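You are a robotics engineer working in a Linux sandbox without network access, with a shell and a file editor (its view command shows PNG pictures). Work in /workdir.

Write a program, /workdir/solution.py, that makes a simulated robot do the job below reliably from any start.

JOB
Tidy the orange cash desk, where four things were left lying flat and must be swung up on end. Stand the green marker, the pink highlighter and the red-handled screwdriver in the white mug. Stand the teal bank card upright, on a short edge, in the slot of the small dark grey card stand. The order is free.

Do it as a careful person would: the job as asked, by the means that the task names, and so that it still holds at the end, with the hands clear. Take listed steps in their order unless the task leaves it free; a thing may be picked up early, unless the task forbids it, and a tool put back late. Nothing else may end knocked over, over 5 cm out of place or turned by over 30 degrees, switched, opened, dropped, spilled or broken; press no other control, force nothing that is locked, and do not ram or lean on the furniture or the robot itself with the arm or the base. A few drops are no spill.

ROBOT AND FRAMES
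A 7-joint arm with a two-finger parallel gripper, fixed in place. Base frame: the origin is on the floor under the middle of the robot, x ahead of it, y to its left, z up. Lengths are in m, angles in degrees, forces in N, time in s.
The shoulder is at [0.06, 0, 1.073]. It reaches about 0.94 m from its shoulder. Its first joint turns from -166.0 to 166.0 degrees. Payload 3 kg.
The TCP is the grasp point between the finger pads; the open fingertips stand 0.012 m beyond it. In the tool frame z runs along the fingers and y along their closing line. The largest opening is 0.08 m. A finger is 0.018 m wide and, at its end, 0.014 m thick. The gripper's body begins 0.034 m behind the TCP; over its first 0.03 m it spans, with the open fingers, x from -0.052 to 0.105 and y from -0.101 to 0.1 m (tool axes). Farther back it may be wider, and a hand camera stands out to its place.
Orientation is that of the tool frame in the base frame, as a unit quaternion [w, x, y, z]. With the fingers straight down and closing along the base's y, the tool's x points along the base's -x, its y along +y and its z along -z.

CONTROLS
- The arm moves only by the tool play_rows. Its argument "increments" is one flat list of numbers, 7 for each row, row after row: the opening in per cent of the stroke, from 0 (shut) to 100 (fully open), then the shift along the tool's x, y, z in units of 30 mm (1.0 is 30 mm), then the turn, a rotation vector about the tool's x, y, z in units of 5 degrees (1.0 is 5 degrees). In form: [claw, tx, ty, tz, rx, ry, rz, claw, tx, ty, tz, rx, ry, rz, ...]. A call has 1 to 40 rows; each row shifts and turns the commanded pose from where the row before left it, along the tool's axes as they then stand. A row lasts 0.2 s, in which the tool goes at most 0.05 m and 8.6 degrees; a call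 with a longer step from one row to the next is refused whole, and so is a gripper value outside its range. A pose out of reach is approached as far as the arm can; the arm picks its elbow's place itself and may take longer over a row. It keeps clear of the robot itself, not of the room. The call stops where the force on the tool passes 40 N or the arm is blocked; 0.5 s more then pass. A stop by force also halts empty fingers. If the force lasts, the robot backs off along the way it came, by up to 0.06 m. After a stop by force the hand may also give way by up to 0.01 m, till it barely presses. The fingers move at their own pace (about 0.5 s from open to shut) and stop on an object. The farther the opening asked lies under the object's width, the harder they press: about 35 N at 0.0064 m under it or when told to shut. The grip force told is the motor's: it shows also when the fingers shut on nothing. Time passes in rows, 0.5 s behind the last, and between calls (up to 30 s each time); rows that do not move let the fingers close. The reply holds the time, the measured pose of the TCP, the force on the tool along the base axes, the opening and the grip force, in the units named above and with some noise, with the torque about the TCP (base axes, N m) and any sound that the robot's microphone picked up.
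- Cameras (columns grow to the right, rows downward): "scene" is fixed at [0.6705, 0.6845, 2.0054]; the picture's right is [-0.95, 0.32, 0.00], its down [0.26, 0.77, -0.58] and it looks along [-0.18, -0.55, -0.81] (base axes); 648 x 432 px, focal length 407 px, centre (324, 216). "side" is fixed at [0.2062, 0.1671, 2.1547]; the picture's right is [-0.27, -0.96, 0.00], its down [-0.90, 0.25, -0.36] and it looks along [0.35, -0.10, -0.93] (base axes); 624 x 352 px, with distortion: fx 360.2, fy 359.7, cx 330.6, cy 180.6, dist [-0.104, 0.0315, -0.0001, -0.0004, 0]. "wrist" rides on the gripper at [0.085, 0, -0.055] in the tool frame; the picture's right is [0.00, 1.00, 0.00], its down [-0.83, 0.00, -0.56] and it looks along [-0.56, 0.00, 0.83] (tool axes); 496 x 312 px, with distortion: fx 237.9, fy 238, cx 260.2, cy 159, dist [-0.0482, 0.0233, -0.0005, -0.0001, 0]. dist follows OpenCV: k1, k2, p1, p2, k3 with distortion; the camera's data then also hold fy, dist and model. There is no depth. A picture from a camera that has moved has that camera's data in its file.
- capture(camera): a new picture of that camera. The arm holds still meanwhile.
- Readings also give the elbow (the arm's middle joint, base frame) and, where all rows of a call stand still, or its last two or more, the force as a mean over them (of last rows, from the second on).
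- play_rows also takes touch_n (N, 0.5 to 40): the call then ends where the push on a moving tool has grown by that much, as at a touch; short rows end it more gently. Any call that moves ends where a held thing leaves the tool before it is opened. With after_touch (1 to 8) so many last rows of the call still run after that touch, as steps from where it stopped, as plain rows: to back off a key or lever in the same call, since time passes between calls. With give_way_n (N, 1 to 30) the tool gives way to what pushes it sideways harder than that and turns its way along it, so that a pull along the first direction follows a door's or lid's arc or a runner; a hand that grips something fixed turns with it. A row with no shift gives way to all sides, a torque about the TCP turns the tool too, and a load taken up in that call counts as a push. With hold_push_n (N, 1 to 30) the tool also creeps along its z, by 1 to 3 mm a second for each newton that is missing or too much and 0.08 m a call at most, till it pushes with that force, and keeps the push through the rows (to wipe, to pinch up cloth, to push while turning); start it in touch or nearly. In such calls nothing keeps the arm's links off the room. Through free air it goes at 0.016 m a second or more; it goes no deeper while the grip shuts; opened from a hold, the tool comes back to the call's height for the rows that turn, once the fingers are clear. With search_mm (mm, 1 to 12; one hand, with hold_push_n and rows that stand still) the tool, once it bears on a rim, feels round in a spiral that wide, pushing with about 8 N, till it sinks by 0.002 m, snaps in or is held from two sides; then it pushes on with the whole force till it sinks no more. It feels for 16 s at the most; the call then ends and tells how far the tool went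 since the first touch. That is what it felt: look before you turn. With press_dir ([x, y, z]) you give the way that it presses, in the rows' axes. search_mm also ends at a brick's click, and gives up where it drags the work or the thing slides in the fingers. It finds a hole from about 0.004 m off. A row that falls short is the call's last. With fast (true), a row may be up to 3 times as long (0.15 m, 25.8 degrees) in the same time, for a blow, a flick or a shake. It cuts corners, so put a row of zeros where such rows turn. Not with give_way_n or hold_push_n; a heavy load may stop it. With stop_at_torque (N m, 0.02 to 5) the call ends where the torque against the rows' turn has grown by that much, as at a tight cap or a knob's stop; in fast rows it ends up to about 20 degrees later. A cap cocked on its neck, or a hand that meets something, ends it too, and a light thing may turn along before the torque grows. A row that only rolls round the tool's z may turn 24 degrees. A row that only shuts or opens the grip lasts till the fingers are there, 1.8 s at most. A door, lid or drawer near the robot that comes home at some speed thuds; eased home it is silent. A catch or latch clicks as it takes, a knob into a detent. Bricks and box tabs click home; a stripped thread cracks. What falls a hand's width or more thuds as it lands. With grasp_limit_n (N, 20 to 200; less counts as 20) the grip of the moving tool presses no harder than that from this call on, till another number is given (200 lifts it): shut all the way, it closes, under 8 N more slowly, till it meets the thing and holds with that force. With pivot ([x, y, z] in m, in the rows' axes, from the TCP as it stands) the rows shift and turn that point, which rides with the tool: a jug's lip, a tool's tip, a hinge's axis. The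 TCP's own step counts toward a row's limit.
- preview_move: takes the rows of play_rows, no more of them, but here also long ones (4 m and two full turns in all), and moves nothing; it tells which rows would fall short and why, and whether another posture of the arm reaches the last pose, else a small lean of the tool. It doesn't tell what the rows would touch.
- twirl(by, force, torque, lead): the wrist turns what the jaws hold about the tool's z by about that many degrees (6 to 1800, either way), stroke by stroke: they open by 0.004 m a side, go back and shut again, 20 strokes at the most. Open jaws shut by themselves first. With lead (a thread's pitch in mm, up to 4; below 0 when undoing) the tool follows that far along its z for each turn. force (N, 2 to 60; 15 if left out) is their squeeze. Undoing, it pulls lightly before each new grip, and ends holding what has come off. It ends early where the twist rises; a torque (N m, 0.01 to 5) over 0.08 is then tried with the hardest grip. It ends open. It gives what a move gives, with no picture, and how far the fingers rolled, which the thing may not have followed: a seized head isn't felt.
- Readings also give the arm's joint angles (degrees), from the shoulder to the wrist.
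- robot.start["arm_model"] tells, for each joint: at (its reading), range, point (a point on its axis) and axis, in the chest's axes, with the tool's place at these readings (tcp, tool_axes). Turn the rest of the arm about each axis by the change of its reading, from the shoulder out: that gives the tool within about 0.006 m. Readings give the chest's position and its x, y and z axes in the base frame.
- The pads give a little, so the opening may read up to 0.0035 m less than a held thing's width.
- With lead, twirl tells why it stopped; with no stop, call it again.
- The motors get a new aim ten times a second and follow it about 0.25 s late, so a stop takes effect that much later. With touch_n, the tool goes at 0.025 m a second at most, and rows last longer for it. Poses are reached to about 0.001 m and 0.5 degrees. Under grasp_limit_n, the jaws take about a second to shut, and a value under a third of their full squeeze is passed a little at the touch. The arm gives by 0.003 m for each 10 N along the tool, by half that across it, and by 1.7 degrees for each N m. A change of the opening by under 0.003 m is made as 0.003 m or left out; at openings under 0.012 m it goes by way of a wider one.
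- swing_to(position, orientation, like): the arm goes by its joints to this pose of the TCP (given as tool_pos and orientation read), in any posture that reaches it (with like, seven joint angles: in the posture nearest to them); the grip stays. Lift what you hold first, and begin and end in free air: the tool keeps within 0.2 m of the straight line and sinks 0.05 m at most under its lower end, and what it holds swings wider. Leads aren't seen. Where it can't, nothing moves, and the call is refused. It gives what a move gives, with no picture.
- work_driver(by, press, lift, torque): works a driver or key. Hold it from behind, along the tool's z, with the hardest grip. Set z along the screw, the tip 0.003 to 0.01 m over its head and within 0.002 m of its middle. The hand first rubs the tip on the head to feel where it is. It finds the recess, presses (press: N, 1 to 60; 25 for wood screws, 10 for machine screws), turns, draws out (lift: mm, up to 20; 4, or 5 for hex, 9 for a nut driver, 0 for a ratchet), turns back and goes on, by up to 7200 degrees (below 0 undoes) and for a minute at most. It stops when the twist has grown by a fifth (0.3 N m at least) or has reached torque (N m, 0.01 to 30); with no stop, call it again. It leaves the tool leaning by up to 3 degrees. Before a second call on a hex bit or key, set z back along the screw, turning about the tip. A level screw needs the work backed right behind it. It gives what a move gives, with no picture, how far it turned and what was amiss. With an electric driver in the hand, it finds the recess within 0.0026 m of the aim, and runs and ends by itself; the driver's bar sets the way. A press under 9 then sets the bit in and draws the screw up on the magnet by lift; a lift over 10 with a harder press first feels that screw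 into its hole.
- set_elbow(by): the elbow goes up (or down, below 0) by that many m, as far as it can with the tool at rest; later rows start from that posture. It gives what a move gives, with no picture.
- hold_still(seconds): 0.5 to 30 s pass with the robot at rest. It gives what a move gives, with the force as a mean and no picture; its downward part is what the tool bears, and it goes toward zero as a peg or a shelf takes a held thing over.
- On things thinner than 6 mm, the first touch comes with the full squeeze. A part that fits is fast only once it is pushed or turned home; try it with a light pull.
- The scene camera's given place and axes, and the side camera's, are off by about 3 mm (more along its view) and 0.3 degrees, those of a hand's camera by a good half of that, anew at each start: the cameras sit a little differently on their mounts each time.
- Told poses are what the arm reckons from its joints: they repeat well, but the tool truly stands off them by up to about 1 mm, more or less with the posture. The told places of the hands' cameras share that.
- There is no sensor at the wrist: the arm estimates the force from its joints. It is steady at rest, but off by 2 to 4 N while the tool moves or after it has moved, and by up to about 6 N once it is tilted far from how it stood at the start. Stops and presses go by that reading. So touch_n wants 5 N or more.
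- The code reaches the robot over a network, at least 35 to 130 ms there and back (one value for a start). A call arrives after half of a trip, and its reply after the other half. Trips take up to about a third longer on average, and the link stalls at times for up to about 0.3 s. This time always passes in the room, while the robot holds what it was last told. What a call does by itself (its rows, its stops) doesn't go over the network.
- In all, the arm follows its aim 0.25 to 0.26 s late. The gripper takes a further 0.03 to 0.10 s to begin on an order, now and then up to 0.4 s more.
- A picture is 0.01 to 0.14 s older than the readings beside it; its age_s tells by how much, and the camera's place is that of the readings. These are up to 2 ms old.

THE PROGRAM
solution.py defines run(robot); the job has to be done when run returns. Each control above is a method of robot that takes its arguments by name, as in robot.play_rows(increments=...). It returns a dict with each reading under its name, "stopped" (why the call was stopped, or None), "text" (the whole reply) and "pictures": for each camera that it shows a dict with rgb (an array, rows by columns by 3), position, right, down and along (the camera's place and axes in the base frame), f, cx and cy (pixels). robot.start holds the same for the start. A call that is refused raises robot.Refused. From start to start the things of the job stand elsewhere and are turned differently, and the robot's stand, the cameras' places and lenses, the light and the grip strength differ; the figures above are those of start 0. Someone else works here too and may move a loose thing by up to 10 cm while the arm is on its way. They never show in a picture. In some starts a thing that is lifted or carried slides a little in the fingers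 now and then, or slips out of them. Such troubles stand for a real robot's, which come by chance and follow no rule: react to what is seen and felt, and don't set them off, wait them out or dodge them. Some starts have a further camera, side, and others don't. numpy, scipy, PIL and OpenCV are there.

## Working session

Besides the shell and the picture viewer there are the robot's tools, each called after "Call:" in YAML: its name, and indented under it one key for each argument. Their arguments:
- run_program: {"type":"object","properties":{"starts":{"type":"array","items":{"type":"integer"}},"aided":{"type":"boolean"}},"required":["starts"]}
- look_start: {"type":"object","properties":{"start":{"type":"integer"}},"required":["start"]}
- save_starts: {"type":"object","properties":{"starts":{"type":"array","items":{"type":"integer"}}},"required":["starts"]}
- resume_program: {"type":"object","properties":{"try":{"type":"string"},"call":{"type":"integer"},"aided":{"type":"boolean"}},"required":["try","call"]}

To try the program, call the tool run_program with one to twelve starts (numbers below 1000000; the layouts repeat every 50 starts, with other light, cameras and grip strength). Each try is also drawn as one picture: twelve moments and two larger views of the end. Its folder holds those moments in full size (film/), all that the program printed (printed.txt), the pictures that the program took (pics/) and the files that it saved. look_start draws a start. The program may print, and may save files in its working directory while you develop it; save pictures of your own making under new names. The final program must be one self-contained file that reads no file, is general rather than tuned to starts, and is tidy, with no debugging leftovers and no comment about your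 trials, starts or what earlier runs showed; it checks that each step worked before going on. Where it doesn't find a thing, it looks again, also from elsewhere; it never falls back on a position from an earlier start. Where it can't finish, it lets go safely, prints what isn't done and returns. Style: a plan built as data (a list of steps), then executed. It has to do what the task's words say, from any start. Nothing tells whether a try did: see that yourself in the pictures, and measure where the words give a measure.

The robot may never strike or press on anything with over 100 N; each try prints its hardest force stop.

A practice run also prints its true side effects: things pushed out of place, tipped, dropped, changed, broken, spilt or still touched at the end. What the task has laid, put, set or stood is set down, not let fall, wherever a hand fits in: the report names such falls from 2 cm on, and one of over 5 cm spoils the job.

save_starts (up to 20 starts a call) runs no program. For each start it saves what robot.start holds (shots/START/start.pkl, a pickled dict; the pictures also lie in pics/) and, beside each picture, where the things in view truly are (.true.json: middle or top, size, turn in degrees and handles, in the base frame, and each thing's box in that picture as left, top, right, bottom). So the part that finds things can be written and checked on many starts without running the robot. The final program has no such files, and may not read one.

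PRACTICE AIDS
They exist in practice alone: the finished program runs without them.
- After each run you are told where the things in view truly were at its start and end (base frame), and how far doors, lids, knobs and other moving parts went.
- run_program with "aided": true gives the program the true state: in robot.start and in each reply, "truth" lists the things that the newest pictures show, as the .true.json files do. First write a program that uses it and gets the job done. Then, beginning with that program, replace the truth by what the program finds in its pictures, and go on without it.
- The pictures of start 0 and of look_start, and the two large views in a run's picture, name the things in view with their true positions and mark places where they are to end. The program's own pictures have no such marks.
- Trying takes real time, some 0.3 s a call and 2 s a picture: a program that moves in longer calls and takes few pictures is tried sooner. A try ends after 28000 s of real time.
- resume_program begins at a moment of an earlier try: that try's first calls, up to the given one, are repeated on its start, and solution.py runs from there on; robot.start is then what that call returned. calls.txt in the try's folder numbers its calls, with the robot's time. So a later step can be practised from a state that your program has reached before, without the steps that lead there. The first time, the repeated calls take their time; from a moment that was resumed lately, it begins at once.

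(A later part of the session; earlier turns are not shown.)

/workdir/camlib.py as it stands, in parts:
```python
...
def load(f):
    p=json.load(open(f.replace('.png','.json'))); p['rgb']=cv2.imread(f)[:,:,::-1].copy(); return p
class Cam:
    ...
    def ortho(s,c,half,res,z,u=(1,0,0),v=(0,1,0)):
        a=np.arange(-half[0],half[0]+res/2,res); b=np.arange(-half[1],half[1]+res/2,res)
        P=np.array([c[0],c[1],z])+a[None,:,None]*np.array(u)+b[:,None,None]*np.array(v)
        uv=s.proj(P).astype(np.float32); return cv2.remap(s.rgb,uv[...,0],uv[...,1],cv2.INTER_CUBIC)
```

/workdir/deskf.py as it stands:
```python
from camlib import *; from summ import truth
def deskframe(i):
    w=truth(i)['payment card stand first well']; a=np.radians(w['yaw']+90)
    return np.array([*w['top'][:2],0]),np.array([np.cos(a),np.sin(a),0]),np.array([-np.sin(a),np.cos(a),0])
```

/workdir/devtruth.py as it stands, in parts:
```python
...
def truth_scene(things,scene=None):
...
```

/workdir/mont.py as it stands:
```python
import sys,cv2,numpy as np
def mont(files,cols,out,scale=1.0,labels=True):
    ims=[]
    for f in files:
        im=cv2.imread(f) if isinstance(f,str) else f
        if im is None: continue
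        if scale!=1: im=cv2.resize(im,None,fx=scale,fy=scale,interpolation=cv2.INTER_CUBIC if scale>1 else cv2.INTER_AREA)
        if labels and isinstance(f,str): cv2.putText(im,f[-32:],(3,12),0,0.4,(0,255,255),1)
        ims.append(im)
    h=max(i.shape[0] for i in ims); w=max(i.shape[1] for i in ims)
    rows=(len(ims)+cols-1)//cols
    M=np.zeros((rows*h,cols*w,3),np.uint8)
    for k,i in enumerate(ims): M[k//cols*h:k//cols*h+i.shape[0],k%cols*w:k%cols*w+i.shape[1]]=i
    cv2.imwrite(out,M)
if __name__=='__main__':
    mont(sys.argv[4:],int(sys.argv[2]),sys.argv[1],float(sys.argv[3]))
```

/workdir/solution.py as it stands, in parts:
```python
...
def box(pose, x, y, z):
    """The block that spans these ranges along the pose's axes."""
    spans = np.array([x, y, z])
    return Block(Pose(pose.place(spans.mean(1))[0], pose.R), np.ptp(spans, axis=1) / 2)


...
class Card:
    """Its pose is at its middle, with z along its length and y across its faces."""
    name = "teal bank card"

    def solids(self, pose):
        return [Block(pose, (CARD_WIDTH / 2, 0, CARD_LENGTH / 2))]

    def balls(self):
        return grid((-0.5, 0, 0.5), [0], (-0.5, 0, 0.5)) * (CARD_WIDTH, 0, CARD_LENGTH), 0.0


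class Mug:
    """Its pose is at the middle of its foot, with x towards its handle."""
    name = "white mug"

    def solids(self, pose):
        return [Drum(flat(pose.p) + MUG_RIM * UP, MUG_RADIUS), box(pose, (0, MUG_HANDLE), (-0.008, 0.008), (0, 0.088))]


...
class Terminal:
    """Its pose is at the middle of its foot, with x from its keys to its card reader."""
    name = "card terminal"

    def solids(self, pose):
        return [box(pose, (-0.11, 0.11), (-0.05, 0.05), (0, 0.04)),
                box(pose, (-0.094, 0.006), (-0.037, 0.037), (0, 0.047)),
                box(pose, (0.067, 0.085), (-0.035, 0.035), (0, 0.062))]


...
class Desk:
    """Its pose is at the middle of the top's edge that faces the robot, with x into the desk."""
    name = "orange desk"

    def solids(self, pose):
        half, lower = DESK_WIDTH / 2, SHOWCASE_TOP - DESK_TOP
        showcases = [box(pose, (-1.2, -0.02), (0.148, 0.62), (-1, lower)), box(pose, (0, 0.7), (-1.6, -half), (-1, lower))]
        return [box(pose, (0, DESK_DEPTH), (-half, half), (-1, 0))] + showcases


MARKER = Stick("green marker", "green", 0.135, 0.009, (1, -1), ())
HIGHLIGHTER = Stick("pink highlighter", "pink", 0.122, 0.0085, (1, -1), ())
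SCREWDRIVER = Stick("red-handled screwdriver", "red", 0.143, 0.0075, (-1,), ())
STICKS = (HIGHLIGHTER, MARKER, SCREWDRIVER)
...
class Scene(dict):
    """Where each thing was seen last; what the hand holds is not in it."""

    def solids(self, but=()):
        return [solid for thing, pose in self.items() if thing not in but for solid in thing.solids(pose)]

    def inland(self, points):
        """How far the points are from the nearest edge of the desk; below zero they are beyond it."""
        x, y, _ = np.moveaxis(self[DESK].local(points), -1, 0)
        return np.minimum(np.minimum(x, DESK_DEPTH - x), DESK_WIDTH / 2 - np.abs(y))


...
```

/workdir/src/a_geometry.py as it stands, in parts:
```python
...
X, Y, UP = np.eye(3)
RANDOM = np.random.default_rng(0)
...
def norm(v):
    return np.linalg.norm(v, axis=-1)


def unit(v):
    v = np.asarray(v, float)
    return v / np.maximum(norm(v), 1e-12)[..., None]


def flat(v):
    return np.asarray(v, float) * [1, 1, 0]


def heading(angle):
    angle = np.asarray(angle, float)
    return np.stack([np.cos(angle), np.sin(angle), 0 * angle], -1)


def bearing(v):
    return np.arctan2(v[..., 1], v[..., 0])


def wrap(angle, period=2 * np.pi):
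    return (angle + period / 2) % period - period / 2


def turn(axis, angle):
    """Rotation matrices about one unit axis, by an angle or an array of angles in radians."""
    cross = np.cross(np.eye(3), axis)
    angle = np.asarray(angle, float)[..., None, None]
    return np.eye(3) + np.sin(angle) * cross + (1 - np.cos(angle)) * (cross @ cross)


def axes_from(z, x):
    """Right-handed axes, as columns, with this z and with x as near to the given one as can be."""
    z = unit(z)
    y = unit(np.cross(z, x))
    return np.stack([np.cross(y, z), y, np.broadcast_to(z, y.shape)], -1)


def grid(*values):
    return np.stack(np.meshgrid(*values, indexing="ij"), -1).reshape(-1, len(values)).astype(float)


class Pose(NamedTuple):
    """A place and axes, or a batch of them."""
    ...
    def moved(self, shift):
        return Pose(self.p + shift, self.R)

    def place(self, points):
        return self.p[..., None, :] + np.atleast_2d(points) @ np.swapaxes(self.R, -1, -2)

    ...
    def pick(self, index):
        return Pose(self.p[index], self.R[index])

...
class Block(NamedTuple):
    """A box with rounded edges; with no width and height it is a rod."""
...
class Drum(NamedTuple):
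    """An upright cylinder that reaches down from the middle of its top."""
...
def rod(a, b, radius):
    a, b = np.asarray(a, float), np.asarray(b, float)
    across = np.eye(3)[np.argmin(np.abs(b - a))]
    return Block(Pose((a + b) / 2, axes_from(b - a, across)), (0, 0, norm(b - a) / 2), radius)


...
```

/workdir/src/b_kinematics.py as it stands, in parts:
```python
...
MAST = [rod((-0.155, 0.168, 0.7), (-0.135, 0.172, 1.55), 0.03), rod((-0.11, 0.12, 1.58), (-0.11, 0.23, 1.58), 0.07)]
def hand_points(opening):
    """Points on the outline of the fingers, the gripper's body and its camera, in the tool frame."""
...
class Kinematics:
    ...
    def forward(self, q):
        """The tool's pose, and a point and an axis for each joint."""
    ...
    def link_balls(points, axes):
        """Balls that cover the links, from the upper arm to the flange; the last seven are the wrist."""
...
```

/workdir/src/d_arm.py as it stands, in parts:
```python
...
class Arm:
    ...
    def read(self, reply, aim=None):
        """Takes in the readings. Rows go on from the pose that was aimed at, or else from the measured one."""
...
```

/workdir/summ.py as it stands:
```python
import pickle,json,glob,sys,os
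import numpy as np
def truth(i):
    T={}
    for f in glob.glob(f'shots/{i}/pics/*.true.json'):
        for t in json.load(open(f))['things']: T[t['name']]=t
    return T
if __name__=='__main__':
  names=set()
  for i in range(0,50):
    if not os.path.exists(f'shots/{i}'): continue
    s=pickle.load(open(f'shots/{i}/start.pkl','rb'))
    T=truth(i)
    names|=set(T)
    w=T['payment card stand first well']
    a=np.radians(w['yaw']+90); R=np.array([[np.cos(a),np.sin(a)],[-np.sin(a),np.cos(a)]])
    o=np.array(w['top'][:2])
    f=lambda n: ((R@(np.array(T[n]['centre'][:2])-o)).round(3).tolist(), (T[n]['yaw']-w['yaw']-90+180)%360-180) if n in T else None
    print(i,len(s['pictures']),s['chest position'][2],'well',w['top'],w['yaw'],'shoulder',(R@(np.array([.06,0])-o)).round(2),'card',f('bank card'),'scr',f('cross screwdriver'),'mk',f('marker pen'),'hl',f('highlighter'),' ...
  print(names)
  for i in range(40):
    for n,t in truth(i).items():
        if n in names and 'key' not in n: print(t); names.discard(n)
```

```bash
cd /workdir; tail -n 50 runs/011*/out.txt | cut -c1-240
```

```text
==> runs/011_start1/out.txt <==
empty 0.0 18.8
empty 0.0 18.7
card off [-42.    0.   41.1] 0.0 site [0.014  0.1595 0.0005] [1.11, 1.111]
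 press [-0.0001 -0.0001  0.0007] [ 0.6 -0.5  5.1] tilt 5.0 [ 87.  -7.   5. 118.   4.  72.  48.]
 dragged [0.0011 0.0006 0.0005] [3.3 0.1 5.3] None
card off [-1.7  0.   2.2] 0.0 site [0.014  0.1595 0.0005] [1.11, 1.111]
scoop 48.00000000000001 -1.0 [124. -19.  -7. 139. -52.  57.  11.]
 touch [-0.0086 -0.0084  0.0003]
 shut 0.0 17.0 [0.     0.     0.0431]
 taken (array([127.5, 925.5, 803.7]), -11.0, 90, [0.0, 0.001], 0.0, 17.2)
 spot [ 0.182 -0.355  0.065] [ 48. -14. -12. 110.  -3.  84.  81.]
 square False [ 0.1  0.2 -0.7] [0.6 0.  2.4] 16.8
 squared (array([ 385.5, -268.8, 1188.8]), -11.0, 90, [0.0, 0.001], 0.0, 18.6)
 at slot (array([ 403.1, -213.5, 1223.5]), -11.0, 90, [0.0, 0.001], 0.0, 19.3)
 err [-1.5679 -0.1995 -0.9157]
 in False [-2.1879 -2.4513 35.8164] [0.5 0.2 1.7]
 done {'name': 'bank card', 'centre': [0.002, 0.353, 0.0], 'size': [0.054, 0.001, 0.086], 'yaw': -11.0, 'tilt': 90, 'foot_top_z': [0.0, 0.001]} {'name': 'payment card stand', 'centre': [0.428, 0.209, 1.131], 'size': [0.08, 0.05, 0.042], 'ya

==> runs/011_start3/out.txt <==
empty 0.0 26.7
empty 0.0 26.8
card off [18.  0. 41.] 0.0 site [0.014  0.0995 0.0005] [1.11, 1.111]
 press [0.0003 0.0003 0.0007] [-0.4  1.1  5.3] tilt 1.0 [ 30.  -2.  14. 114.  -0.  68.  60.]
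 dragged [0.0007 0.0005 0.0006] [0.7 2.9 6.6] None
card off [-0.  0.  1.] 0.0 site [0.014  0.0995 0.0005] [1.11, 1.111]
scoop 29.999999999999996 -1.0 [ 41. -28.  24. 150. -65.  47.  19.]
 shut 0.0011 34.7 [0.     0.     0.0393]
 taken (array([-1.3,  0. , 35.6]), -90.0, 60, [1.159, 1.203], 0.0011, 34.9)
 spot [ 0.1929 -0.3805  0.065 ] [  2.  -6. -13. 101.  -1.  85.  79.]
 square True [-0.1  0.2 13.7] [0.  2.1 1.7] 34.9
 squared (array([-1.2, -0. , 21.8]), 90.0, 0, [1.125, 1.211], 0.0011, 34.7)
 at slot (array([-1.4, -0.2, 22.7]), 90.0, 0, [1.16, 1.245], 0.0011, 35.5)
 err [ 0.7562 -0.0995 -0.3663]
 in True [ 0.7227  0.5935 29.7015] [-0.9  1.1  1.4]
 done {'name': 'bank card', 'centre': [0.498, -0.105, 1.165], 'size': [0.054, 0.001, 0.086], 'yaw': 90.0, 'tilt': 4, 'foot_top_z': [1.122, 1.207]} {'name': 'payment card stand', 'centre': [0.5, -0.104, 1.131], 'size': [0.08, 0.05, 0.042], '

==> runs/011_start5/out.txt <==
empty 0.0 24.6
empty 0.0 24.0
card off [-72.    0.   41.1] 0.0 site [0.014  0.1895 0.0005] [1.11, 1.111]
 press [-0.0001 -0.0002  0.0008] [-1.   1.3  5.4] tilt 4.0 [-10. -17.   4. 128.   3.  72.  26.]
 dragged [-0.0006 -0.001   0.0009] [-0.4 -3.   5.2] None
card off [-6.2  0.   3.6] 0.0 site [0.014  0.1895 0.0005] [1.11, 1.111]
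 press [-0.0001 -0.0001  0.0009] [-0.1  0.2  5. ] tilt 5.0 [  0. -13.   3. 125.   4.  72.  40.]
 dragged [-0.0005  0.0002  0.0009] [ 1.6 -0.7  4.2] None
card off [-1.3  0.   0.1] 0.0 site [0.014  0.1895 0.0005] [1.11, 1.111]
scoop 48.00000000000001 -1.0 [ 10. -29.  12. 149. -44.  50.   3.]
 touch [-0.0079  0.0076  0.0011]
 shut 0.0 24.2 [0.     0.     0.0431]
 taken (array([ 2.6, 95. , 57.2]), -138.0, 90, [1.11, 1.111], 0.0, 24.2)
 spot [ 0.2106 -0.3903  0.065 ] [-38.  -3. -29.  98.  -2.  85.  68.]
 square False [ 0.1 -0.2 -0.8] [1.1 1.2 2. ] 23.9
 squared (array([ 576.8, -176. ,   78.2]), -138.0, 90, [1.11, 1.111], 0.0, 24.2)
 at slot (array([559. , -91.7, 113.6]), -138.0, 90, [1.11, 1.111], 0.0, 24.2)
  SETBACK the hand did not get where it should (it fell short) [-0.0533 -0.687   1.2883] 23.8
{'name': 'bank card', 'centre': [0.545, 0.026, 1.11], 'size': [0.054, 0.001, 0.086], 'yaw': -138.0, 'tilt': 90, 'foot_top_z': [1.11, 1.111]}
card off [-3.4  0.  20.6] 3.0 site [0.014  0.1895 0.0005] [1.11, 1.111]
 press [ 0.0005 -0.0001  0.0009] [ 0.4 -0.1  5.4] tilt 3.0 [ -9. -12.  11. 124.   5.  70.  52.]
 dragged [-0.0001 -0.0003  0.0007] [ 0.7 -1.5  3.3] None
card off [-1.3  0.   2.9] 1.0 site [0.014  0.1895 0.0005] [1.11, 1.111]
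scoop 48.00000000000001 -1.0 [  7. -29.  15. 149. -42.  50.   3.]
 touch [-0.01    0.0106  0.0004]
 shut 0.0008 31.4 [0.     0.     0.0431]
 taken (array([-1.7,  0.8, 44.9]), -136.0, 42, [1.15, 1.215], 0.0004, 31.3)
 spot [ 0.1904 -0.3567  0.065 ] [-41.  -9. -22. 104.  -4.  84.  72.]
 square True [ 0.  -0.2 23.3] [-1.4 -0.1  3.1] 31.0
 squared (array([-1.7,  0.2, 21.5]), 45.0, 0, [1.125, 1.211], 0.0012, 31.4)
 at slot (array([-1.3,  0.3, 21.9]), 45.0, 0, [1.16, 1.246], 0.0012, 31.3)
 err [-0.5696  0.4487 -0.355 ]
 in True [-0.0622 -0.188  30.6914] [0.6 1.  3.3]
 done {'name': 'bank card', 'centre': [0.21, -0.428, 1.165], 'size': [0.054, 0.001, 0.086], 'yaw': 45.0, 'tilt': 2, 'foot_top_z': [1.122, 1.208]} {'name': 'payment card stand', 'centre': [0.21, -0.427, 1.131], 'size': [0.08, 0.05, 0.042], '

==> runs/011_start6/out.txt <==
empty 0.0 24.3
empty 0.0 24.3
card off [18.  0. 41.] 0.0 site [0.014  0.0995 0.0005] [1.11, 1.111]
 press [-0.0005  0.0003  0.0003] [-2.  -1.5  5.9] tilt 4.0 [  26.   11.   21.   98.   -1.   74. -121.]
 dragged [ 0.     -0.0003  0.0005] [ 1.9 -0.1  3.5] None
card off [-0.  0.  1.] 0.0 site [0.014  0.0995 0.0005] [1.11, 1.111]
scoop 29.999999999999996 1.0 [  44.  -14.   19.  138.  -72.   50. -158.]
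 shut 0.0011 43.9 [0.     0.     0.0393]
 taken (array([-0.1,  0.4, 36.8]), -90.0, 60, [1.158, 1.202], 0.0011, 43.8)
 spot [ 0.1908 -0.4002  0.065 ] [  4.   2. -12.  92.   0.  86. -99.]
 square True [-0.2  0.2 14.8] [-2.   1.   0.8] 43.8
 squared (array([-2. ,  0.2, 21.7]), 90.0, 0, [1.125, 1.211], 0.0011, 43.7)
 at slot (array([-1.9,  0. , 21.9]), 90.0, 0, [1.16, 1.246], 0.0011, 43.8)
 err [ 1.1474 -0.2267 -0.3271]
 in True [ 0.2923 -0.7566 30.3011] [-1.6 -0.4 -1.8]
 done {'name': 'bank card', 'centre': [0.551, -0.055, 1.165], 'size': [0.054, 0.001, 0.086], 'yaw': 90.0, 'tilt': 0, 'foot_top_z': [1.122, 1.208]} {'name': 'payment card stand', 'centre': [0.55, -0.056, 1.131], 'size': [0.08, 0.05, 0.042], 
```

```bash
cd /workdir && python3 - <<'E'
import pickle,cv2,numpy as np
from mont import mont
ims=[]
for r in ('011_start3','011_start6','011_start5'):
  L=pickle.load(open(f'runs/{r}/log.pkl','rb'))
  D={l['tag']:l for l in L if l['cam']=='wrist'}
  for tag in ('squared','slot','corner','done'):
        im=D[tag]['pic']['rgb'][:,:,::-1].copy(); cx=int(D[tag]['pic']['cx']); cy=int(D[tag]['pic']['cy']); y0=cy-(110 if tag=='done' else 75); im=cv2.resize(im[y0:y0+150,cx-45:cx+45],None,fx=2.8,fy=2.8,interpolation=cv2.INTER_CUBIC); cv2.putText(im,tag,(3,20),0,0.7,(0,255,255),2); ims.append(im)
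  print({k:v for k,v in D['slot']['pic'].items() if k!='rgb'},D['slot']['pic']['rgb'].shape)
mont(ims,6,'v/m.png',1)
E
```

```text
{'position': array([ 0.5094, -0.0187,  1.2787]), 'right': array([ 1.    , -0.0048, -0.0012]), 'down': array([-0.0033, -0.826 ,  0.5637]), 'along': array([-0.0037, -0.5636, -0.826 ]), 'f': 237.9, 'cx': 260.2, 'cy': 159.0, 'fy': 238.0, 'dist': array([-0.0482,  0.0233, -0.0005, -0.0001,  0.    ]), 'model': 'radial', 'age_s': 0.041} (312, 496, 3)
{'position': array([ 0.541 , -0.1406,  1.2791]), 'right': array([-1.e+00,  8.e-04,  3.e-04]), 'down': array([8.000e-04, 8.267e-01, 5.626e-01]), 'along': array([ 2.000e-04,  5.626e-01, -8.267e-01]), 'f': 237.9, 'cx': 260.2, 'cy': 159.0, 'fy': 238.0, 'dist': array([-0.0482,  0.0233, -0.0005, -0.0001,  0.    ]), 'model': 'radial', 'age_s': 0.109} (312, 496, 3)
{'position': array([ 0.2767, -0.374 ,  1.2785]), 'right': array([ 0.7023, -0.7119, -0.0073]), 'down': array([-0.5842, -0.5822,  0.5655]), 'along': array([-0.4068, -0.3929, -0.8247]), 'f': 237.9, 'cx': 260.2, 'cy': 159.0, 'fy': 238.0, 'dist': array([-0.0482,  0.0233, -0.0005, -0.0001,  0.    ]), 'model': 'radial', 'age_s': 0.034} (312, 496, 3)
```

View /workdir/v/m.png

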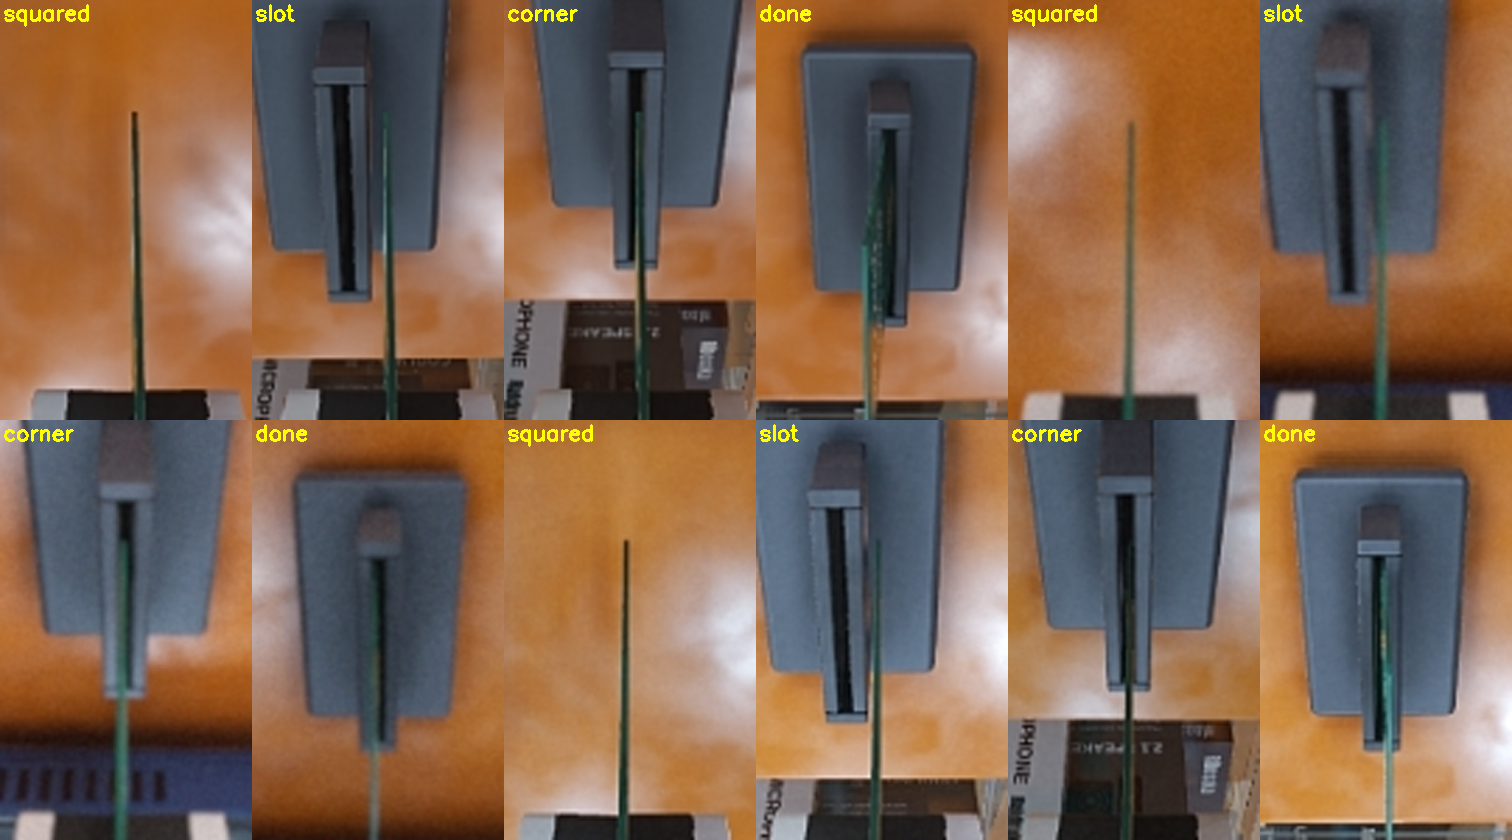

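```bash
cd /workdir && python3 - <<'E'
import pickle,numpy as np
from scipy.spatial.transform import Rotation as R
S=set()
for i in range(40):
    s=pickle.load(open(f'shots/{i}/start.pkl','rb')); p=s['pictures']['wrist']; M=R.from_quat(np.roll(s['orientation'],-1)).as_matrix()
    S.add((tuple(((p['position']-np.array(s['tool_pos']))@M).round(3)+0),tuple((p['along']@M).round(2)+0),p['f'],p['rgb'].shape))
print(S)
from deskf import *
from mont import mont
ims=[]
for i,c,y in ((3,'wrist',0.0),(3,'scene',0.3),(0,'side',0.3)):
    o,u,v=deskframe(i); C=Cam(load(f'shots/{i}/pics/000_{c}.png'))
    im=C.ortho(o-0.118*u+y*v,(0.1,0.08),0.0005,1.08,v,(0,0,-1))[:,:,::-1].copy()
    for z in (1.11,1.08,1.07): cv2.line(im,(0,int((1.16-z)/.0005)),(100,int((1.16-z)/.0005)),(255,255,0),1)
    ims.append(im)
mont(ims,3,'v/m.png')
E
cat > src/c_things.py <<'E'
# ---------------------------------------------------------------- the things: their sizes, shapes and looks

DESK_TOP = 1.11
DESK_DEPTH, DESK_WIDTH, DESK_SLAB = 0.598, 0.941, 0.04
SHOWCASE_TOP = 1.05
MUG_RADIUS, MUG_BORE, MUG_HANDLE, MUG_HEIGHT = 0.039, 0.035, 0.077, 0.095
MUG_RIM, MUG_FLOOR = DESK_TOP + MUG_HEIGHT, DESK_TOP + 0.0065
CARD_LENGTH, CARD_WIDTH = 0.086, 0.054
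SLOT_LENGTH, SLOT_WIDTH, STAND_HEIGHT, STAND_BASE = 0.056, 0.0033, 0.042, 0.012
SLOT_TOP, SLOT_FLOOR = DESK_TOP + STAND_HEIGHT, DESK_TOP + STAND_BASE


class Marks(NamedTuple):
    """Points where a colour should end, going outward by the given offsets; without offsets, where it should be."""
    colour: str
    weight: float
    points: np.ndarray
    outward: np.ndarray = None


def staggered(offsets):
    """Long offsets draw a fit in from afar, short ones make it exact."""
    return offsets * np.resize([0.1, 1.0, 0.25, 0.05, 0.55], offsets.shape[-2])[:, None]


def rectangle(half_x, half_y, count=10):
    along = np.linspace(-0.85, 0.85, count)
    points = np.vstack([grid((-1, 1), along, [0]), grid((-1, 1), along, [0])[:, [1, 0, 2]]])
    return points * (half_x, half_y, 0), np.trunc(points)


def circle(radius):
    outward = heading(np.linspace(0, 2 * np.pi, 45, endpoint=False))
    return radius * outward, outward


def silhouette(poses, eye, outline, low, high, reach):
    """Points and offsets on the edge of an upright body: at its foot on the near side, at its top on the far side."""
    points, outward = poses.place(outline[0]), outline[1] @ np.swapaxes(poses.R, -1, -2)
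    near = ((eye - points) * outward).sum(-1, keepdims=True) > 0
    return points + np.where(near, low, high) * UP, staggered(reach * outward)


def box(pose, x, y, z):
    """The block that spans these ranges along the pose's axes."""
    spans = np.array([x, y, z])
    return Block(Pose(pose.place(spans.mean(1))[0], pose.R), np.ptp(spans, axis=1) / 2)


class Thing:
    """Its pose is at the middle of its foot unless told otherwise. It counts as seen from the score `sure` on."""
    name, colour, sure = "", "", 0.35
    anchor, height, rest_axes = np.zeros(3), 0.0, np.eye(3)

    def resting(self, places, yaws):
        return Pose(flat(places) + (DESK_TOP + self.height) * UP, turn(UP, yaws) @ self.rest_axes)


class Stick(Thing):
    """A pen or screwdriver. Its pose is at its middle, with z along it; `heads` are the ends that may point up."""
    rest_axes, sure = axes_from(X, Y), 0.3

    def __init__(self, name, colour, heads, bands):
        self.name, self.colour, self.heads, self.bands = name, colour, heads, np.array(bands)
        self.length, self.radius = np.ptp(self.bands[:, :2]), self.bands[:, 2].max()
        self.anchor, self.height = self.bands[self.bands[:, 2].argmax(), :2].mean() * UP, self.radius

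    def solids(self, pose):
        return [Block(pose, (0, 0, self.length / 2 - self.radius / 2), self.radius)]

    def balls(self):
        return np.outer(np.linspace(-1, 1, 9) * (self.length / 2 - self.radius / 2), UP), self.radius

    def marks(self, poses, eye):
        axis = poses.R[:, None, :, 2]

        def sides(bands):
            spots = np.vstack([grid((-radius, radius), np.arange(a + 0.002, b, 0.004)) for a, b, radius, _ in bands])
            centres = poses.place(spots[:, 1:] * UP)
            outward = spots[:, :1] * unit(np.cross(axis, centres - eye))
            return centres + outward, staggered(outward)

        def ends(spots):
            spots = np.repeat(spots, 5, 0)
            centres = poses.place(spots[:, :1] * UP)
            sight = unit(centres - eye)
            slant = (axis * sight).sum(-1, keepdims=True)
            outward = spots[:, 1:] * unit(axis - slant * sight)
            return centres + np.abs(slant) * outward, staggered(0.7 * outward)

        coloured, first, last = self.bands[self.bands[:, 3] > 0], self.bands[0], self.bands[-1]
        return [Marks(self.colour, 0.5, *sides(coloured)),
                Marks(self.colour, 0.2, *ends(np.vstack([coloured[:, [0, 2]] * (1, -1), coloured[:, [1, 2]]]))),
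                Marks("cool", 0.25, *sides(self.bands)),
                Marks("cool", 0.05, *ends([(first[0], -first[2]), (last[1], last[2])]))]


class Card(Thing):
    """Its pose is at its middle, with z along its length and y across its faces."""
    name, colour, sure = "teal bank card", "teal", 0.3
    height, rest_axes = 0.0005, axes_from(X, Y)
    anchor = np.array([0.015, 0, 0.01])

    def solids(self, pose):
        return [Block(pose, (CARD_WIDTH / 2, 0, CARD_LENGTH / 2))]

    def balls(self):
        return grid((-0.5, 0, 0.5), [0], (-0.5, 0, 0.5)) * (CARD_WIDTH, 0, CARD_LENGTH), 0.0

    def marks(self, poses, eye):
        outline = [part[:, [0, 2, 1]] for part in rectangle(CARD_WIDTH / 2, CARD_LENGTH / 2, 20)]
        edge = silhouette(poses, eye, outline, 0, 0, 0.008)
        return [Marks("teal", 0.8, *edge), Marks("cool", 0.2, *edge)]


class Mug(Thing):
    """Its x points to its handle."""
    name, colour, sure = "white mug", "cool", 0.4
    anchor = 0.07 * UP

    def solids(self, pose):
        return [Drum(flat(pose.p) + MUG_RIM * UP, MUG_RADIUS), box(pose, (0, MUG_HANDLE), (-0.008, 0.008), (0, 0.088))]

    def marks(self, poses, eye):
        bow = np.linspace(-1.2, 1.2, 9)
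        handle = poses.place(np.stack([0.045 + 0.027 * np.cos(bow), 0 * bow, 0.053 + 0.028 * np.sin(bow)], 1))
        return [Marks("cool", 0.5, *silhouette(poses, eye, circle(MUG_RADIUS), 0.002, MUG_HEIGHT, 0.012)),
                Marks("pale", 0.15, poses.place(circle(MUG_BORE + 0.002)[0]) + MUG_HEIGHT * UP),
                Marks("shade", 0.3, *silhouette(poses, eye, circle(MUG_BORE), MUG_HEIGHT, MUG_HEIGHT, 0.003)),
                Marks("cool", 0.05, handle + 0.008 * poses.R[:, None, :, 0], 0 * handle + 0.008 * poses.R[:, None, :, 0])]


class Stand(Thing):
    """Its x runs along its slot."""
    name, colour, sure = "card stand", "dark", 0.5
    anchor = 0.01 * UP

    def solids(self, pose):
        return [box(pose, (-0.04, 0.04), (-0.025, 0.025), (0, STAND_BASE)),
                box(pose, (-0.0315, 0.0315), (-0.0055, 0.0055), (0, STAND_HEIGHT))]

    def marks(self, poses, eye):
        return [Marks("dark", 1.0, *silhouette(poses, eye, rectangle(0.04, 0.025), 0, STAND_BASE, 0.012))]


class Slot(Thing):
    """The stand, known by the mouth of its slot alone."""
    name, sure = "slot of the card stand", 0.4

    def marks(self, poses, eye):
        points, outward = rectangle(SLOT_LENGTH / 2, SLOT_WIDTH / 2, 20)
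        points[:40, 1] /= 2
        return [Marks("black", 1.0, *silhouette(poses, eye, (points, outward), STAND_HEIGHT, STAND_HEIGHT, 0.0016))]


class Terminal(Thing):
    """Its x runs from its keys to its card reader."""
    name, colour = "card terminal", "dark"
    anchor = np.array([0.08, 0, 0.03])

    def solids(self, pose):
        return [box(pose, (-0.11, 0.11), (-0.05, 0.05), (0, 0.04)),
                box(pose, (-0.094, 0.006), (-0.037, 0.037), (0, 0.047)),
                box(pose, (0.067, 0.085), (-0.035, 0.035), (0, 0.062))]

    def marks(self, poses, eye):
        return [Marks("dark", 0.85, *silhouette(poses, eye, rectangle(0.11, 0.05, 15), 0.002, 0.038, 0.015)),
                Marks("pale", 0.15, poses.place(grid((0.028, 0.042), np.linspace(-0.03, 0.03, 5), [0.04])))]


class Sign(Thing):
    """Its x runs along its board."""
    name, colour = "sign", "cool"
    anchor = 0.01 * UP

    def solids(self, pose):
        return [box(pose, (-0.07, 0.07), (-0.03, 0.03), (0, 0.01)), box(pose, (-0.07, 0.07), (-0.005, 0.005), (0, 0.086))]

    def marks(self, poses, eye):
        return [Marks("dark", 0.8, *silhouette(poses, eye, rectangle(0.07, 0.03), 0, 0.006, 0.012)),
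                Marks("pale", 0.2, poses.place(grid(np.linspace(-0.05, 0.05, 6), [0], (0.02, 0.075))))]


class Desk(Thing):
    """Its pose is at the middle of the top's edge that faces the robot, with x into the desk."""
    name = "orange desk"

    def solids(self, pose):
        half, lower = DESK_WIDTH / 2, SHOWCASE_TOP - DESK_TOP
        showcases = [box(pose, (-1.2, -0.02), (0.148, 0.62), (-1, lower)), box(pose, (0, 0.7), (-1.6, -half), (-1, lower))]
        return [box(pose, (0, DESK_DEPTH), (-half, half), (-1, 0))] + showcases

    def spots(self, spacing):
        return grid(np.arange(spacing / 2, DESK_DEPTH, spacing), np.arange(spacing / 2, DESK_WIDTH, spacing) - DESK_WIDTH / 2, [0])

    def marks(self, poses, eye):
        middles = poses.moved(DESK_DEPTH / 2 * poses.R[..., 0])
        return [Marks("orange", 0.6, *silhouette(middles, eye, rectangle(DESK_DEPTH / 2, DESK_WIDTH / 2, 40), -DESK_SLAB, 0, 0.04)),
                Marks("orange", 0.4, poses.place(self.spots(0.07)))]


class DeskEdge(Thing):
    """A stretch of the desk's near edge, about its pose."""
    name = "edge of the desk"

    def marks(self, poses, eye):
        points = grid([0], np.linspace(-0.16, 0.16, 80), [0])
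        return [Marks("orange", 1.0, *silhouette(poses, eye, (points, 0 * points - X), -DESK_SLAB, 0, 0.006))]


# A band runs along a stick: from, to, its radius, and whether it has the stick's colour.
MARKER = Stick("green marker", "green", (1, -1),
               ((-0.0675, -0.06, 0.008, 1), (-0.06, 0.021, 0.0083, 0), (0.021, 0.0675, 0.009, 1)))
HIGHLIGHTER = Stick("pink highlighter", "pink", (1, -1), ((-0.061, -0.055, 0.008, 0), (-0.055, 0.061, 0.0083, 1)))
SCREWDRIVER = Stick("red-handled screwdriver", "red", (-1,),
                    ((-0.0715, -0.064, 0.007, 0), (-0.064, 0.016, 0.0073, 1), (0.016, 0.0715, 0.0025, 0)))
STICKS = (HIGHLIGHTER, MARKER, SCREWDRIVER)
CARD, MUG, STAND, SLOT, TERMINAL, SIGN = Card(), Mug(), Stand(), Slot(), Terminal(), Sign()
DESK, DESK_EDGE = Desk(), DeskEdge()


class Scene(dict):
    """Where each thing was seen last; what the hand holds is not in it."""

    def solids(self, but=()):
        return [solid for thing, pose in self.items() if thing not in but for solid in thing.solids(pose)]

    def inland(self, points):
        """How far the points are from the nearest edge of the desk; below zero they are beyond it."""
        x, y, _ = np.moveaxis(self[DESK].local(points), -1, 0)
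        return np.minimum(np.minimum(x, DESK_DEPTH - x), DESK_WIDTH / 2 - np.abs(y))


E
cat > src/e_vision.py <<'E'
# ---------------------------------------------------------------- finding things in pictures

def ramp(value, zero, one):
    return np.clip((value - zero) / (one - zero), 0, 1)


def colour_maps(rgb):
    """How much each pixel looks like each colour. "cool" is whatever lacks the desk's warmth."""
    rgb = cv2.GaussianBlur(rgb.astype(np.float32), (0, 0), 0.5)
    logs = np.log(rgb + 12)
    red, blue = logs[..., 0] - logs[..., 1], logs[..., 2] - logs[..., 1]
    cool = ramp(blue, -0.65, -0.1)
    plain = ramp(np.hypot(red, blue), 0.5, 0.3)
    return {"orange": ramp(blue, -0.2, -0.5) * ramp(red, 0.05, 0.15),
            "green": ramp(red, -0.05, -0.25) * ramp(blue - 0.15 * red, -0.02, -0.12),
            "teal": ramp(red, -0.12, -0.4) * ramp(np.abs(blue), 0.24, 0.14),
            "pink": ramp(red + blue, 0.05, 0.25) * ramp(red, 0.03, 0.1) * ramp(red, 0.65, 0.5) * ramp(rgb[..., 0], 70, 100),
            "red": ramp(red + 0.7 * blue, 0.2, 0.45) * ramp(red, 0.45, 0.6),
            "cool": cool,
            "dark": cool * ramp(rgb.max(-1), 170, 120) * ramp(blue - np.abs(red + 0.1), -0.4, -0.2),
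            "pale": plain * ramp(rgb.mean(-1), 90, 140),
            "shade": -4 * logs.mean(-1),
            "black": -logs.mean(-1),
            "unlit": -logs[..., 0]}


class View:
    """A picture with its camera's geometry, and with the parts that the robot hides left out."""

    def __init__(self, picture, robot_parts):
        self.camera = Pose(np.array(picture["position"]), np.array([picture[key] for key in ("right", "down", "along")]).T)
        self.focal = np.array([picture["f"], picture.get("fy", picture["f"])])
        self.centre = np.array([picture["cx"], picture["cy"]])
        self.lens = picture.get("dist", np.zeros(5))
        self.maps = colour_maps(np.asarray(picture["rgb"]))
        free = np.pad(np.ones(np.subtract(self.maps["cool"].shape, 4), np.float32), 2)
        for points in robot_parts:
            ahead = points[self.camera.local(points)[:, 2] > 0.02]
            if len(ahead) == len(points):
                cv2.fillConvexPoly(free, cv2.convexHull(self.pixels(ahead).astype(np.int32)), 0)
        self.maps["free"] = free

    def pixels(self, points):
        local = self.camera.local(points)
        x, y = np.moveaxis(local[..., :2] / np.maximum(local[..., 2:], 1e-3), -1, 0)
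        r2 = np.minimum(x * x + y * y, 2.0)
        k1, k2, p1, p2, k3 = self.lens
        gain = 1 + r2 * (k1 + r2 * (k2 + r2 * k3)) + 2 * np.clip(p1 * y + p2 * x, -0.1, 0.1)
        return np.stack([x * gain + p2 * r2, y * gain + p1 * r2], -1) * self.focal + self.centre

    def sample(self, colour, pixels):
        return ndimage.map_coordinates(self.maps[colour], [pixels[..., 1], pixels[..., 0]], order=1)

    def match(self, thing, poses, hidden=None):
        """For each pose, how well the picture shows the thing there, and which share of the thing is in sight."""
        score = seen = 0.0
        for marks in thing.marks(poses, self.camera.p):
            pixels = self.pixels(marks.points)
            if marks.outward is None:
                free, value = self.sample("free", pixels), 2 * self.sample(marks.colour, pixels) - 1
            else:
                step = self.pixels(marks.points + marks.outward) - pixels
                pair = pixels + np.multiply.outer([-1, 1], step + 0.7 * unit(step))
                free = self.sample("free", pair).min(0)
                value = np.clip(np.subtract(*self.sample(marks.colour, pair)), -1, 1)
            free = (free > 0.99) & (True if hidden is None else ~hidden(marks.points, self.camera.p))
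            score, seen = score + marks.weight * (free * value).mean(-1), seen + marks.weight * free.mean(-1)
        return score, seen


class Sighting(NamedTuple):
    pose: Pose
    score: float


def on_desk(pose, changes):
    """The pose slid along the desk and turned about the upright."""
    return Pose(pose.p + changes * (1, 1, 0), turn(UP, changes[:, 2]) @ pose.R)


def fit(thing, views, pose, spread, vary=on_desk, hidden=None):
    """The pose near the given one that matches the views best, with its score in the view that shows it best."""
    mean, spread = np.zeros(len(spread)), np.array(spread)
    for _ in range(11):
        changes = mean + spread * RANDOM.normal(size=(70, len(mean)))
        changes[0] = mean
        poses = vary(pose, changes)
        best = changes[np.argsort(-sum(view.match(thing, poses, hidden)[0] for view in views))[:8]]
        mean, spread = best[:4].mean(0), 0.7 * best.std(0) + 0.3 * spread
    poses = vary(pose, mean[None])
    matches = [view.match(thing, poses, hidden) for view in views]
    return Sighting(poses.pick(0), max(score[0] / max(seen[0], 0.25 if hidden else 0.6) for score, seen in matches))


def best_of(thing, views, poses, spread, **how):
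    """Fits the thing from the few poses of a batch that match best, and gives the best fit."""
    def total(batch):
        return sum(view.match(thing, batch, how.get("hidden"))[0] for view in views)

    scores = np.concatenate([total(poses.pick(slice(i, i + 500))) for i in range(0, len(poses.p), 500)])
    fits = []
    for _ in range(4):
        start = poses.pick(scores.argmax())
        fits.append(fit(thing, views, start, spread, **how))
        scores[(norm(poses.p - start.p) < 3 * spread[0]) & (np.abs(poses.R - start.R).max((1, 2)) < 0.6)] = -np.inf
    return max(fits, key=lambda sighting: total(sighting.pose.pick(None))[0])


def search_desk(views, shoulder):
    count = 3000
    yaws = RANDOM.uniform(-np.pi / 2, np.pi / 2, count)
    ahead, aside = RANDOM.uniform((0.1, -0.6), (0.7, 0.6), (count, 2)).T[..., None]
    poses = DESK.resting(shoulder + ahead * heading(yaws) + aside * heading(yaws + np.pi / 2), yaws)
    return fit(DESK, views, best_of(DESK, views, poses, (0.05, 0.05, 0.1)).pose, (0.01, 0.01, 0.02))


def search(thing, views, desk):
    """Looks for a resting thing wherever on the desk its colour shows."""
    spacing = 0.012 if thing.colour in ("cool", "dark") else 0.005
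    spots = desk.place(DESK.spots(spacing) * 1.1 - 0.03 * X) + (thing.height + thing.rest_axes[2] @ thing.anchor) * UP
    pixels = [view.pixels(spots) for view in views]
    free = np.array([view.sample("free", at) for view, at in zip(views, pixels)])
    shown = np.array([view.sample(thing.colour, at) for view, at in zip(views, pixels)])
    share = (free * shown).sum(0) / (free.sum(0) + 0.2)
    spots = spots[np.argsort(-share)[:np.clip((share > 0.3).sum(), 1, 700)]]
    index, yaws = grid(np.arange(len(spots)), np.arange(8) * np.pi / 4).T
    poses = thing.resting(spots[index.astype(int)], yaws + RANDOM.uniform(0, np.pi / 4, len(yaws)))
    return best_of(thing, views, poses.moved(-flat(poses.R @ thing.anchor)), (0.007, 0.007, 1.5 if thing is MUG else 0.2))


def robot_parts(model, q, tool, opening):
    """Sets of points whose hulls cover the robot: the fingers first, then the hand, the links and the mast."""
    hand = tool.place(hand_points(opening))
    _, points, axes = model.forward(q)
    centres, radii = model.link_balls(points, axes)
    ball = unit(grid((-1, 0.01, 1), (-1, 0, 1), (-1, 0, 1)))
    links = [centre + radius * ball for centre, radius in zip(centres[0], radii)]
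    posts = [np.vstack([end + post.radius * ball for end in post.pose.place([post.half, np.negative(post.half)])])
             for post in MAST + [rod(model.shoulder - 0.35 * UP, model.shoulder, 0.1)]]
    return [hand[:40:2], hand[1:40:2], hand[40:-12], hand[-12:], *links, *posts]


E
cat > t_vis.py <<'E'
import pickle,time,sys
for f in ('src/a_geometry.py','src/b_kinematics.py','src/c_things.py','src/d_arm.py','src/e_vision.py','devtruth.py'): exec(compile(open(f).read(),f,'exec'))
from summ import truth
np.set_printoptions(suppress=True,linewidth=200,precision=3)
class R: pass
def err(th,a,b):
    k=2 if th in STICKS or th is CARD else 0
    return norm(flat(a.p-b.p))*1000, abs(np.degrees(wrap(bearing(a.R[:,k])-bearing(b.R[:,k]),np.pi if th in (CARD,STAND,SIGN,HIGHLIGHTER,SLOT) else 2*np.pi)))
if __name__=='__main__':
  cams=sys.argv[1].split(',')
  for i in map(int,sys.argv[2:]):
    r=R(); r.start=pickle.load(open(f'shots/{i}/start.pkl','rb'))
    sc=truth_scene(truth(i).values()); arm=Arm(r,sc); parts=robot_parts(arm.model,arm.q,arm.tool,arm.width)
    t=time.time(); views=[View(r.start['pictures'][c],parts[:2] if c=='wrist' else parts) for c in cams]
    d=search_desk(views,arm.model.shoulder); out=['%2d desk %.0f/%.0f %.2f'%(i,*err(DESK,d.pose,sc[DESK]),d.score)]
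    for th in (*STICKS,CARD,MUG,STAND,TERMINAL,SIGN):
        s=search(th,views,sc[DESK])
        if th not in sc: out.append('-'); continue
        e=err(th,s.pose,sc[th]); vis=max(v.match(th,sc[th].pick(None))[1][0] for v in views)
        out.append(('!' if e[0]>15 else '')+'%.0f/%.0f %.2f'%(*e,s.score)+('' if vis>0.8 else '(%.1f)'%vis))
    print(' | '.join(out),'%.0fs'%(time.time()-t))
E
(python3 t_vis.py scene,wrist $(seq 0 9) > v/a.txt & python3 t_vis.py scene,wrist $(seq 10 19) > v/b.txt; wait; cat v/a.txt v/b.txt)
```

```text
{((np.float64(0.086), np.float64(0.0), np.float64(-0.054)), (np.float64(-0.56), np.float64(0.0), np.float64(0.83)), 237.9, (312, 496, 3))}
 0 desk 14/0 0.64 | 2/1 0.73 | 5/1 0.65 | 6/1 0.70 | 3/0 0.78 | 6/8 0.82 | 7/1 0.72 | 7/1 0.76 | 9/1 0.92 7s
 1 desk 11/0 0.43 | 5/0 0.72 | 4/2 0.59 | 3/1 0.71 | 2/1 0.69 | 3/26 0.73 | 1/6 0.80 | 4/2 0.65 | 3/2 0.72 7s
 2 desk 7/0 0.59 | 4/0 0.88 | 7/0 0.68 | 5/0 0.73 | 9/1 0.57 | 8/178 0.82 | 4/0 0.80 | 5/3 0.73 | 1/2 0.69 8s
 3 desk 8/1 0.66 | 11/1 0.77 | 6/3 0.72 | 9/1 0.72 | 9/1 0.83 | !797/68 0.25 | 2/1 0.75 | 5/1 0.57 | 4/0 0.54 8s
 4 desk 6/1 0.63 | 8/0 0.85 | 2/1 0.62 | 7/4 0.52 | 7/1 0.81 | 8/5 0.87 | 2/3 0.72 | 4/1 0.65 | 6/1 0.53 8s
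 5 desk 7/1 0.64 | 3/2 0.80 | 4/1 0.57 | 7/4 0.59 | 4/1 0.86 | !467/57 0.26 | 13/1 0.92 | !759/15 0.36(0.6) | !647/7 0.39 8s
 6 desk 9/0 0.66 | 5/0 0.94 | 3/0 0.71 | 3/0 0.66 | 3/0 0.89 | 5/4 0.83 | 4/0 0.79 | 2/3 0.56 | 6/0 0.64 9s
 7 desk 11/0 0.63 | 3/1 0.93 | 2/0 0.65 | 5/0 0.72 | 4/0 0.81 | 4/12 0.81 | 8/2 0.67 | 8/1 0.60 | 8/0 0.93 9s
 8 desk 7/0 0.50 | 4/0 0.85 | 3/0 0.75 | 4/0 0.79 | 4/0 0.93 | !468/9 0.21 | 4/0 0.93 | 7/0 0.74 | 7/0 0.60 9s
 9 desk 4/0 0.55 | 7/0 0.72 | 3/2 0.41 | 3/0 0.65 | 12/0 0.69 | !645/167 0.27 | 7/1 0.77 | 6/1 0.58 | 8/9 0.52 9s
10 desk 15/0 0.65 | 6/0 0.82 | 3/0 0.51 | 4/0 0.74 | 4/0 0.68 | !685/70 0.19 | 4/3 0.71 | 3/1 0.60 | 6/0 0.47 8s
11 desk 10/2 0.56 | 4/0 0.70 | 5/2 0.57 | 3/0 0.72 | 2/0 0.75 | 4/157 0.55 | 8/0 0.86 | 7/1 0.62 | !222/90 0.35 6s
12 desk 14/0 0.68 | 3/0 0.87 | 4/1 0.58 | 5/0 0.64 | 5/1 0.81 | 6/154 0.60 | 7/0 0.75 | 7/1 0.65 | !932/89 0.31(0.2) 8s
13 desk 754/89 0.73 | 8/0 0.76 | 6/0 0.67 | 6/0 0.72 | 4/0 0.79 | 4/10 0.77 | 5/1 0.79 | 6/1 0.68 | !917/88 0.34(0.4) 7s
14 desk 26/2 0.59 | 3/2 0.79 | 3/2 0.53 | 6/0 0.70 | 2/1 0.64 | 3/137 0.55 | 9/0 0.88 | 3/2 0.56(0.7) | !970/89 0.42(0.4) 8s
15 desk 8/0 0.70 | 5/1 0.92 | 2/1 0.41 | 4/1 0.68 | 3/1 0.80 | 13/5 0.73 | !197/1 0.52 | 2/1 0.56 | 6/1 0.57 8s
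16 desk 5/1 0.63 | 2/0 0.91 | 5/1 0.69 | 2/1 0.66 | 1/0 0.79 | 3/0 0.74 | 6/0 0.75 | 6/0 0.52 | !524/83 0.28 10s
17 desk 2/0 0.62 | 2/1 0.76 | 4/0 0.45 | 1/1 0.64 | 1/0 0.69 | 3/0 0.67 | 3/0 0.75 | 4/0 0.60 | !275/86 0.35(0.3) 9s
18 desk 17/0 0.58 | 7/0 0.84 | 3/0 0.61 | 5/1 0.75 | 3/1 0.64 | 9/121 0.75 | 3/1 0.64 | 4/1 0.56 | !145/90 0.40(0.6) 9s
19 desk 4/0 0.64 | 2/1 0.82 | 2/1 0.60 | 3/0 0.73 | 2/0 0.70 | 6/15 0.75 | 2/3 0.83 | 1/3 0.63 | !177/87 0.60(0.0) 9s
```

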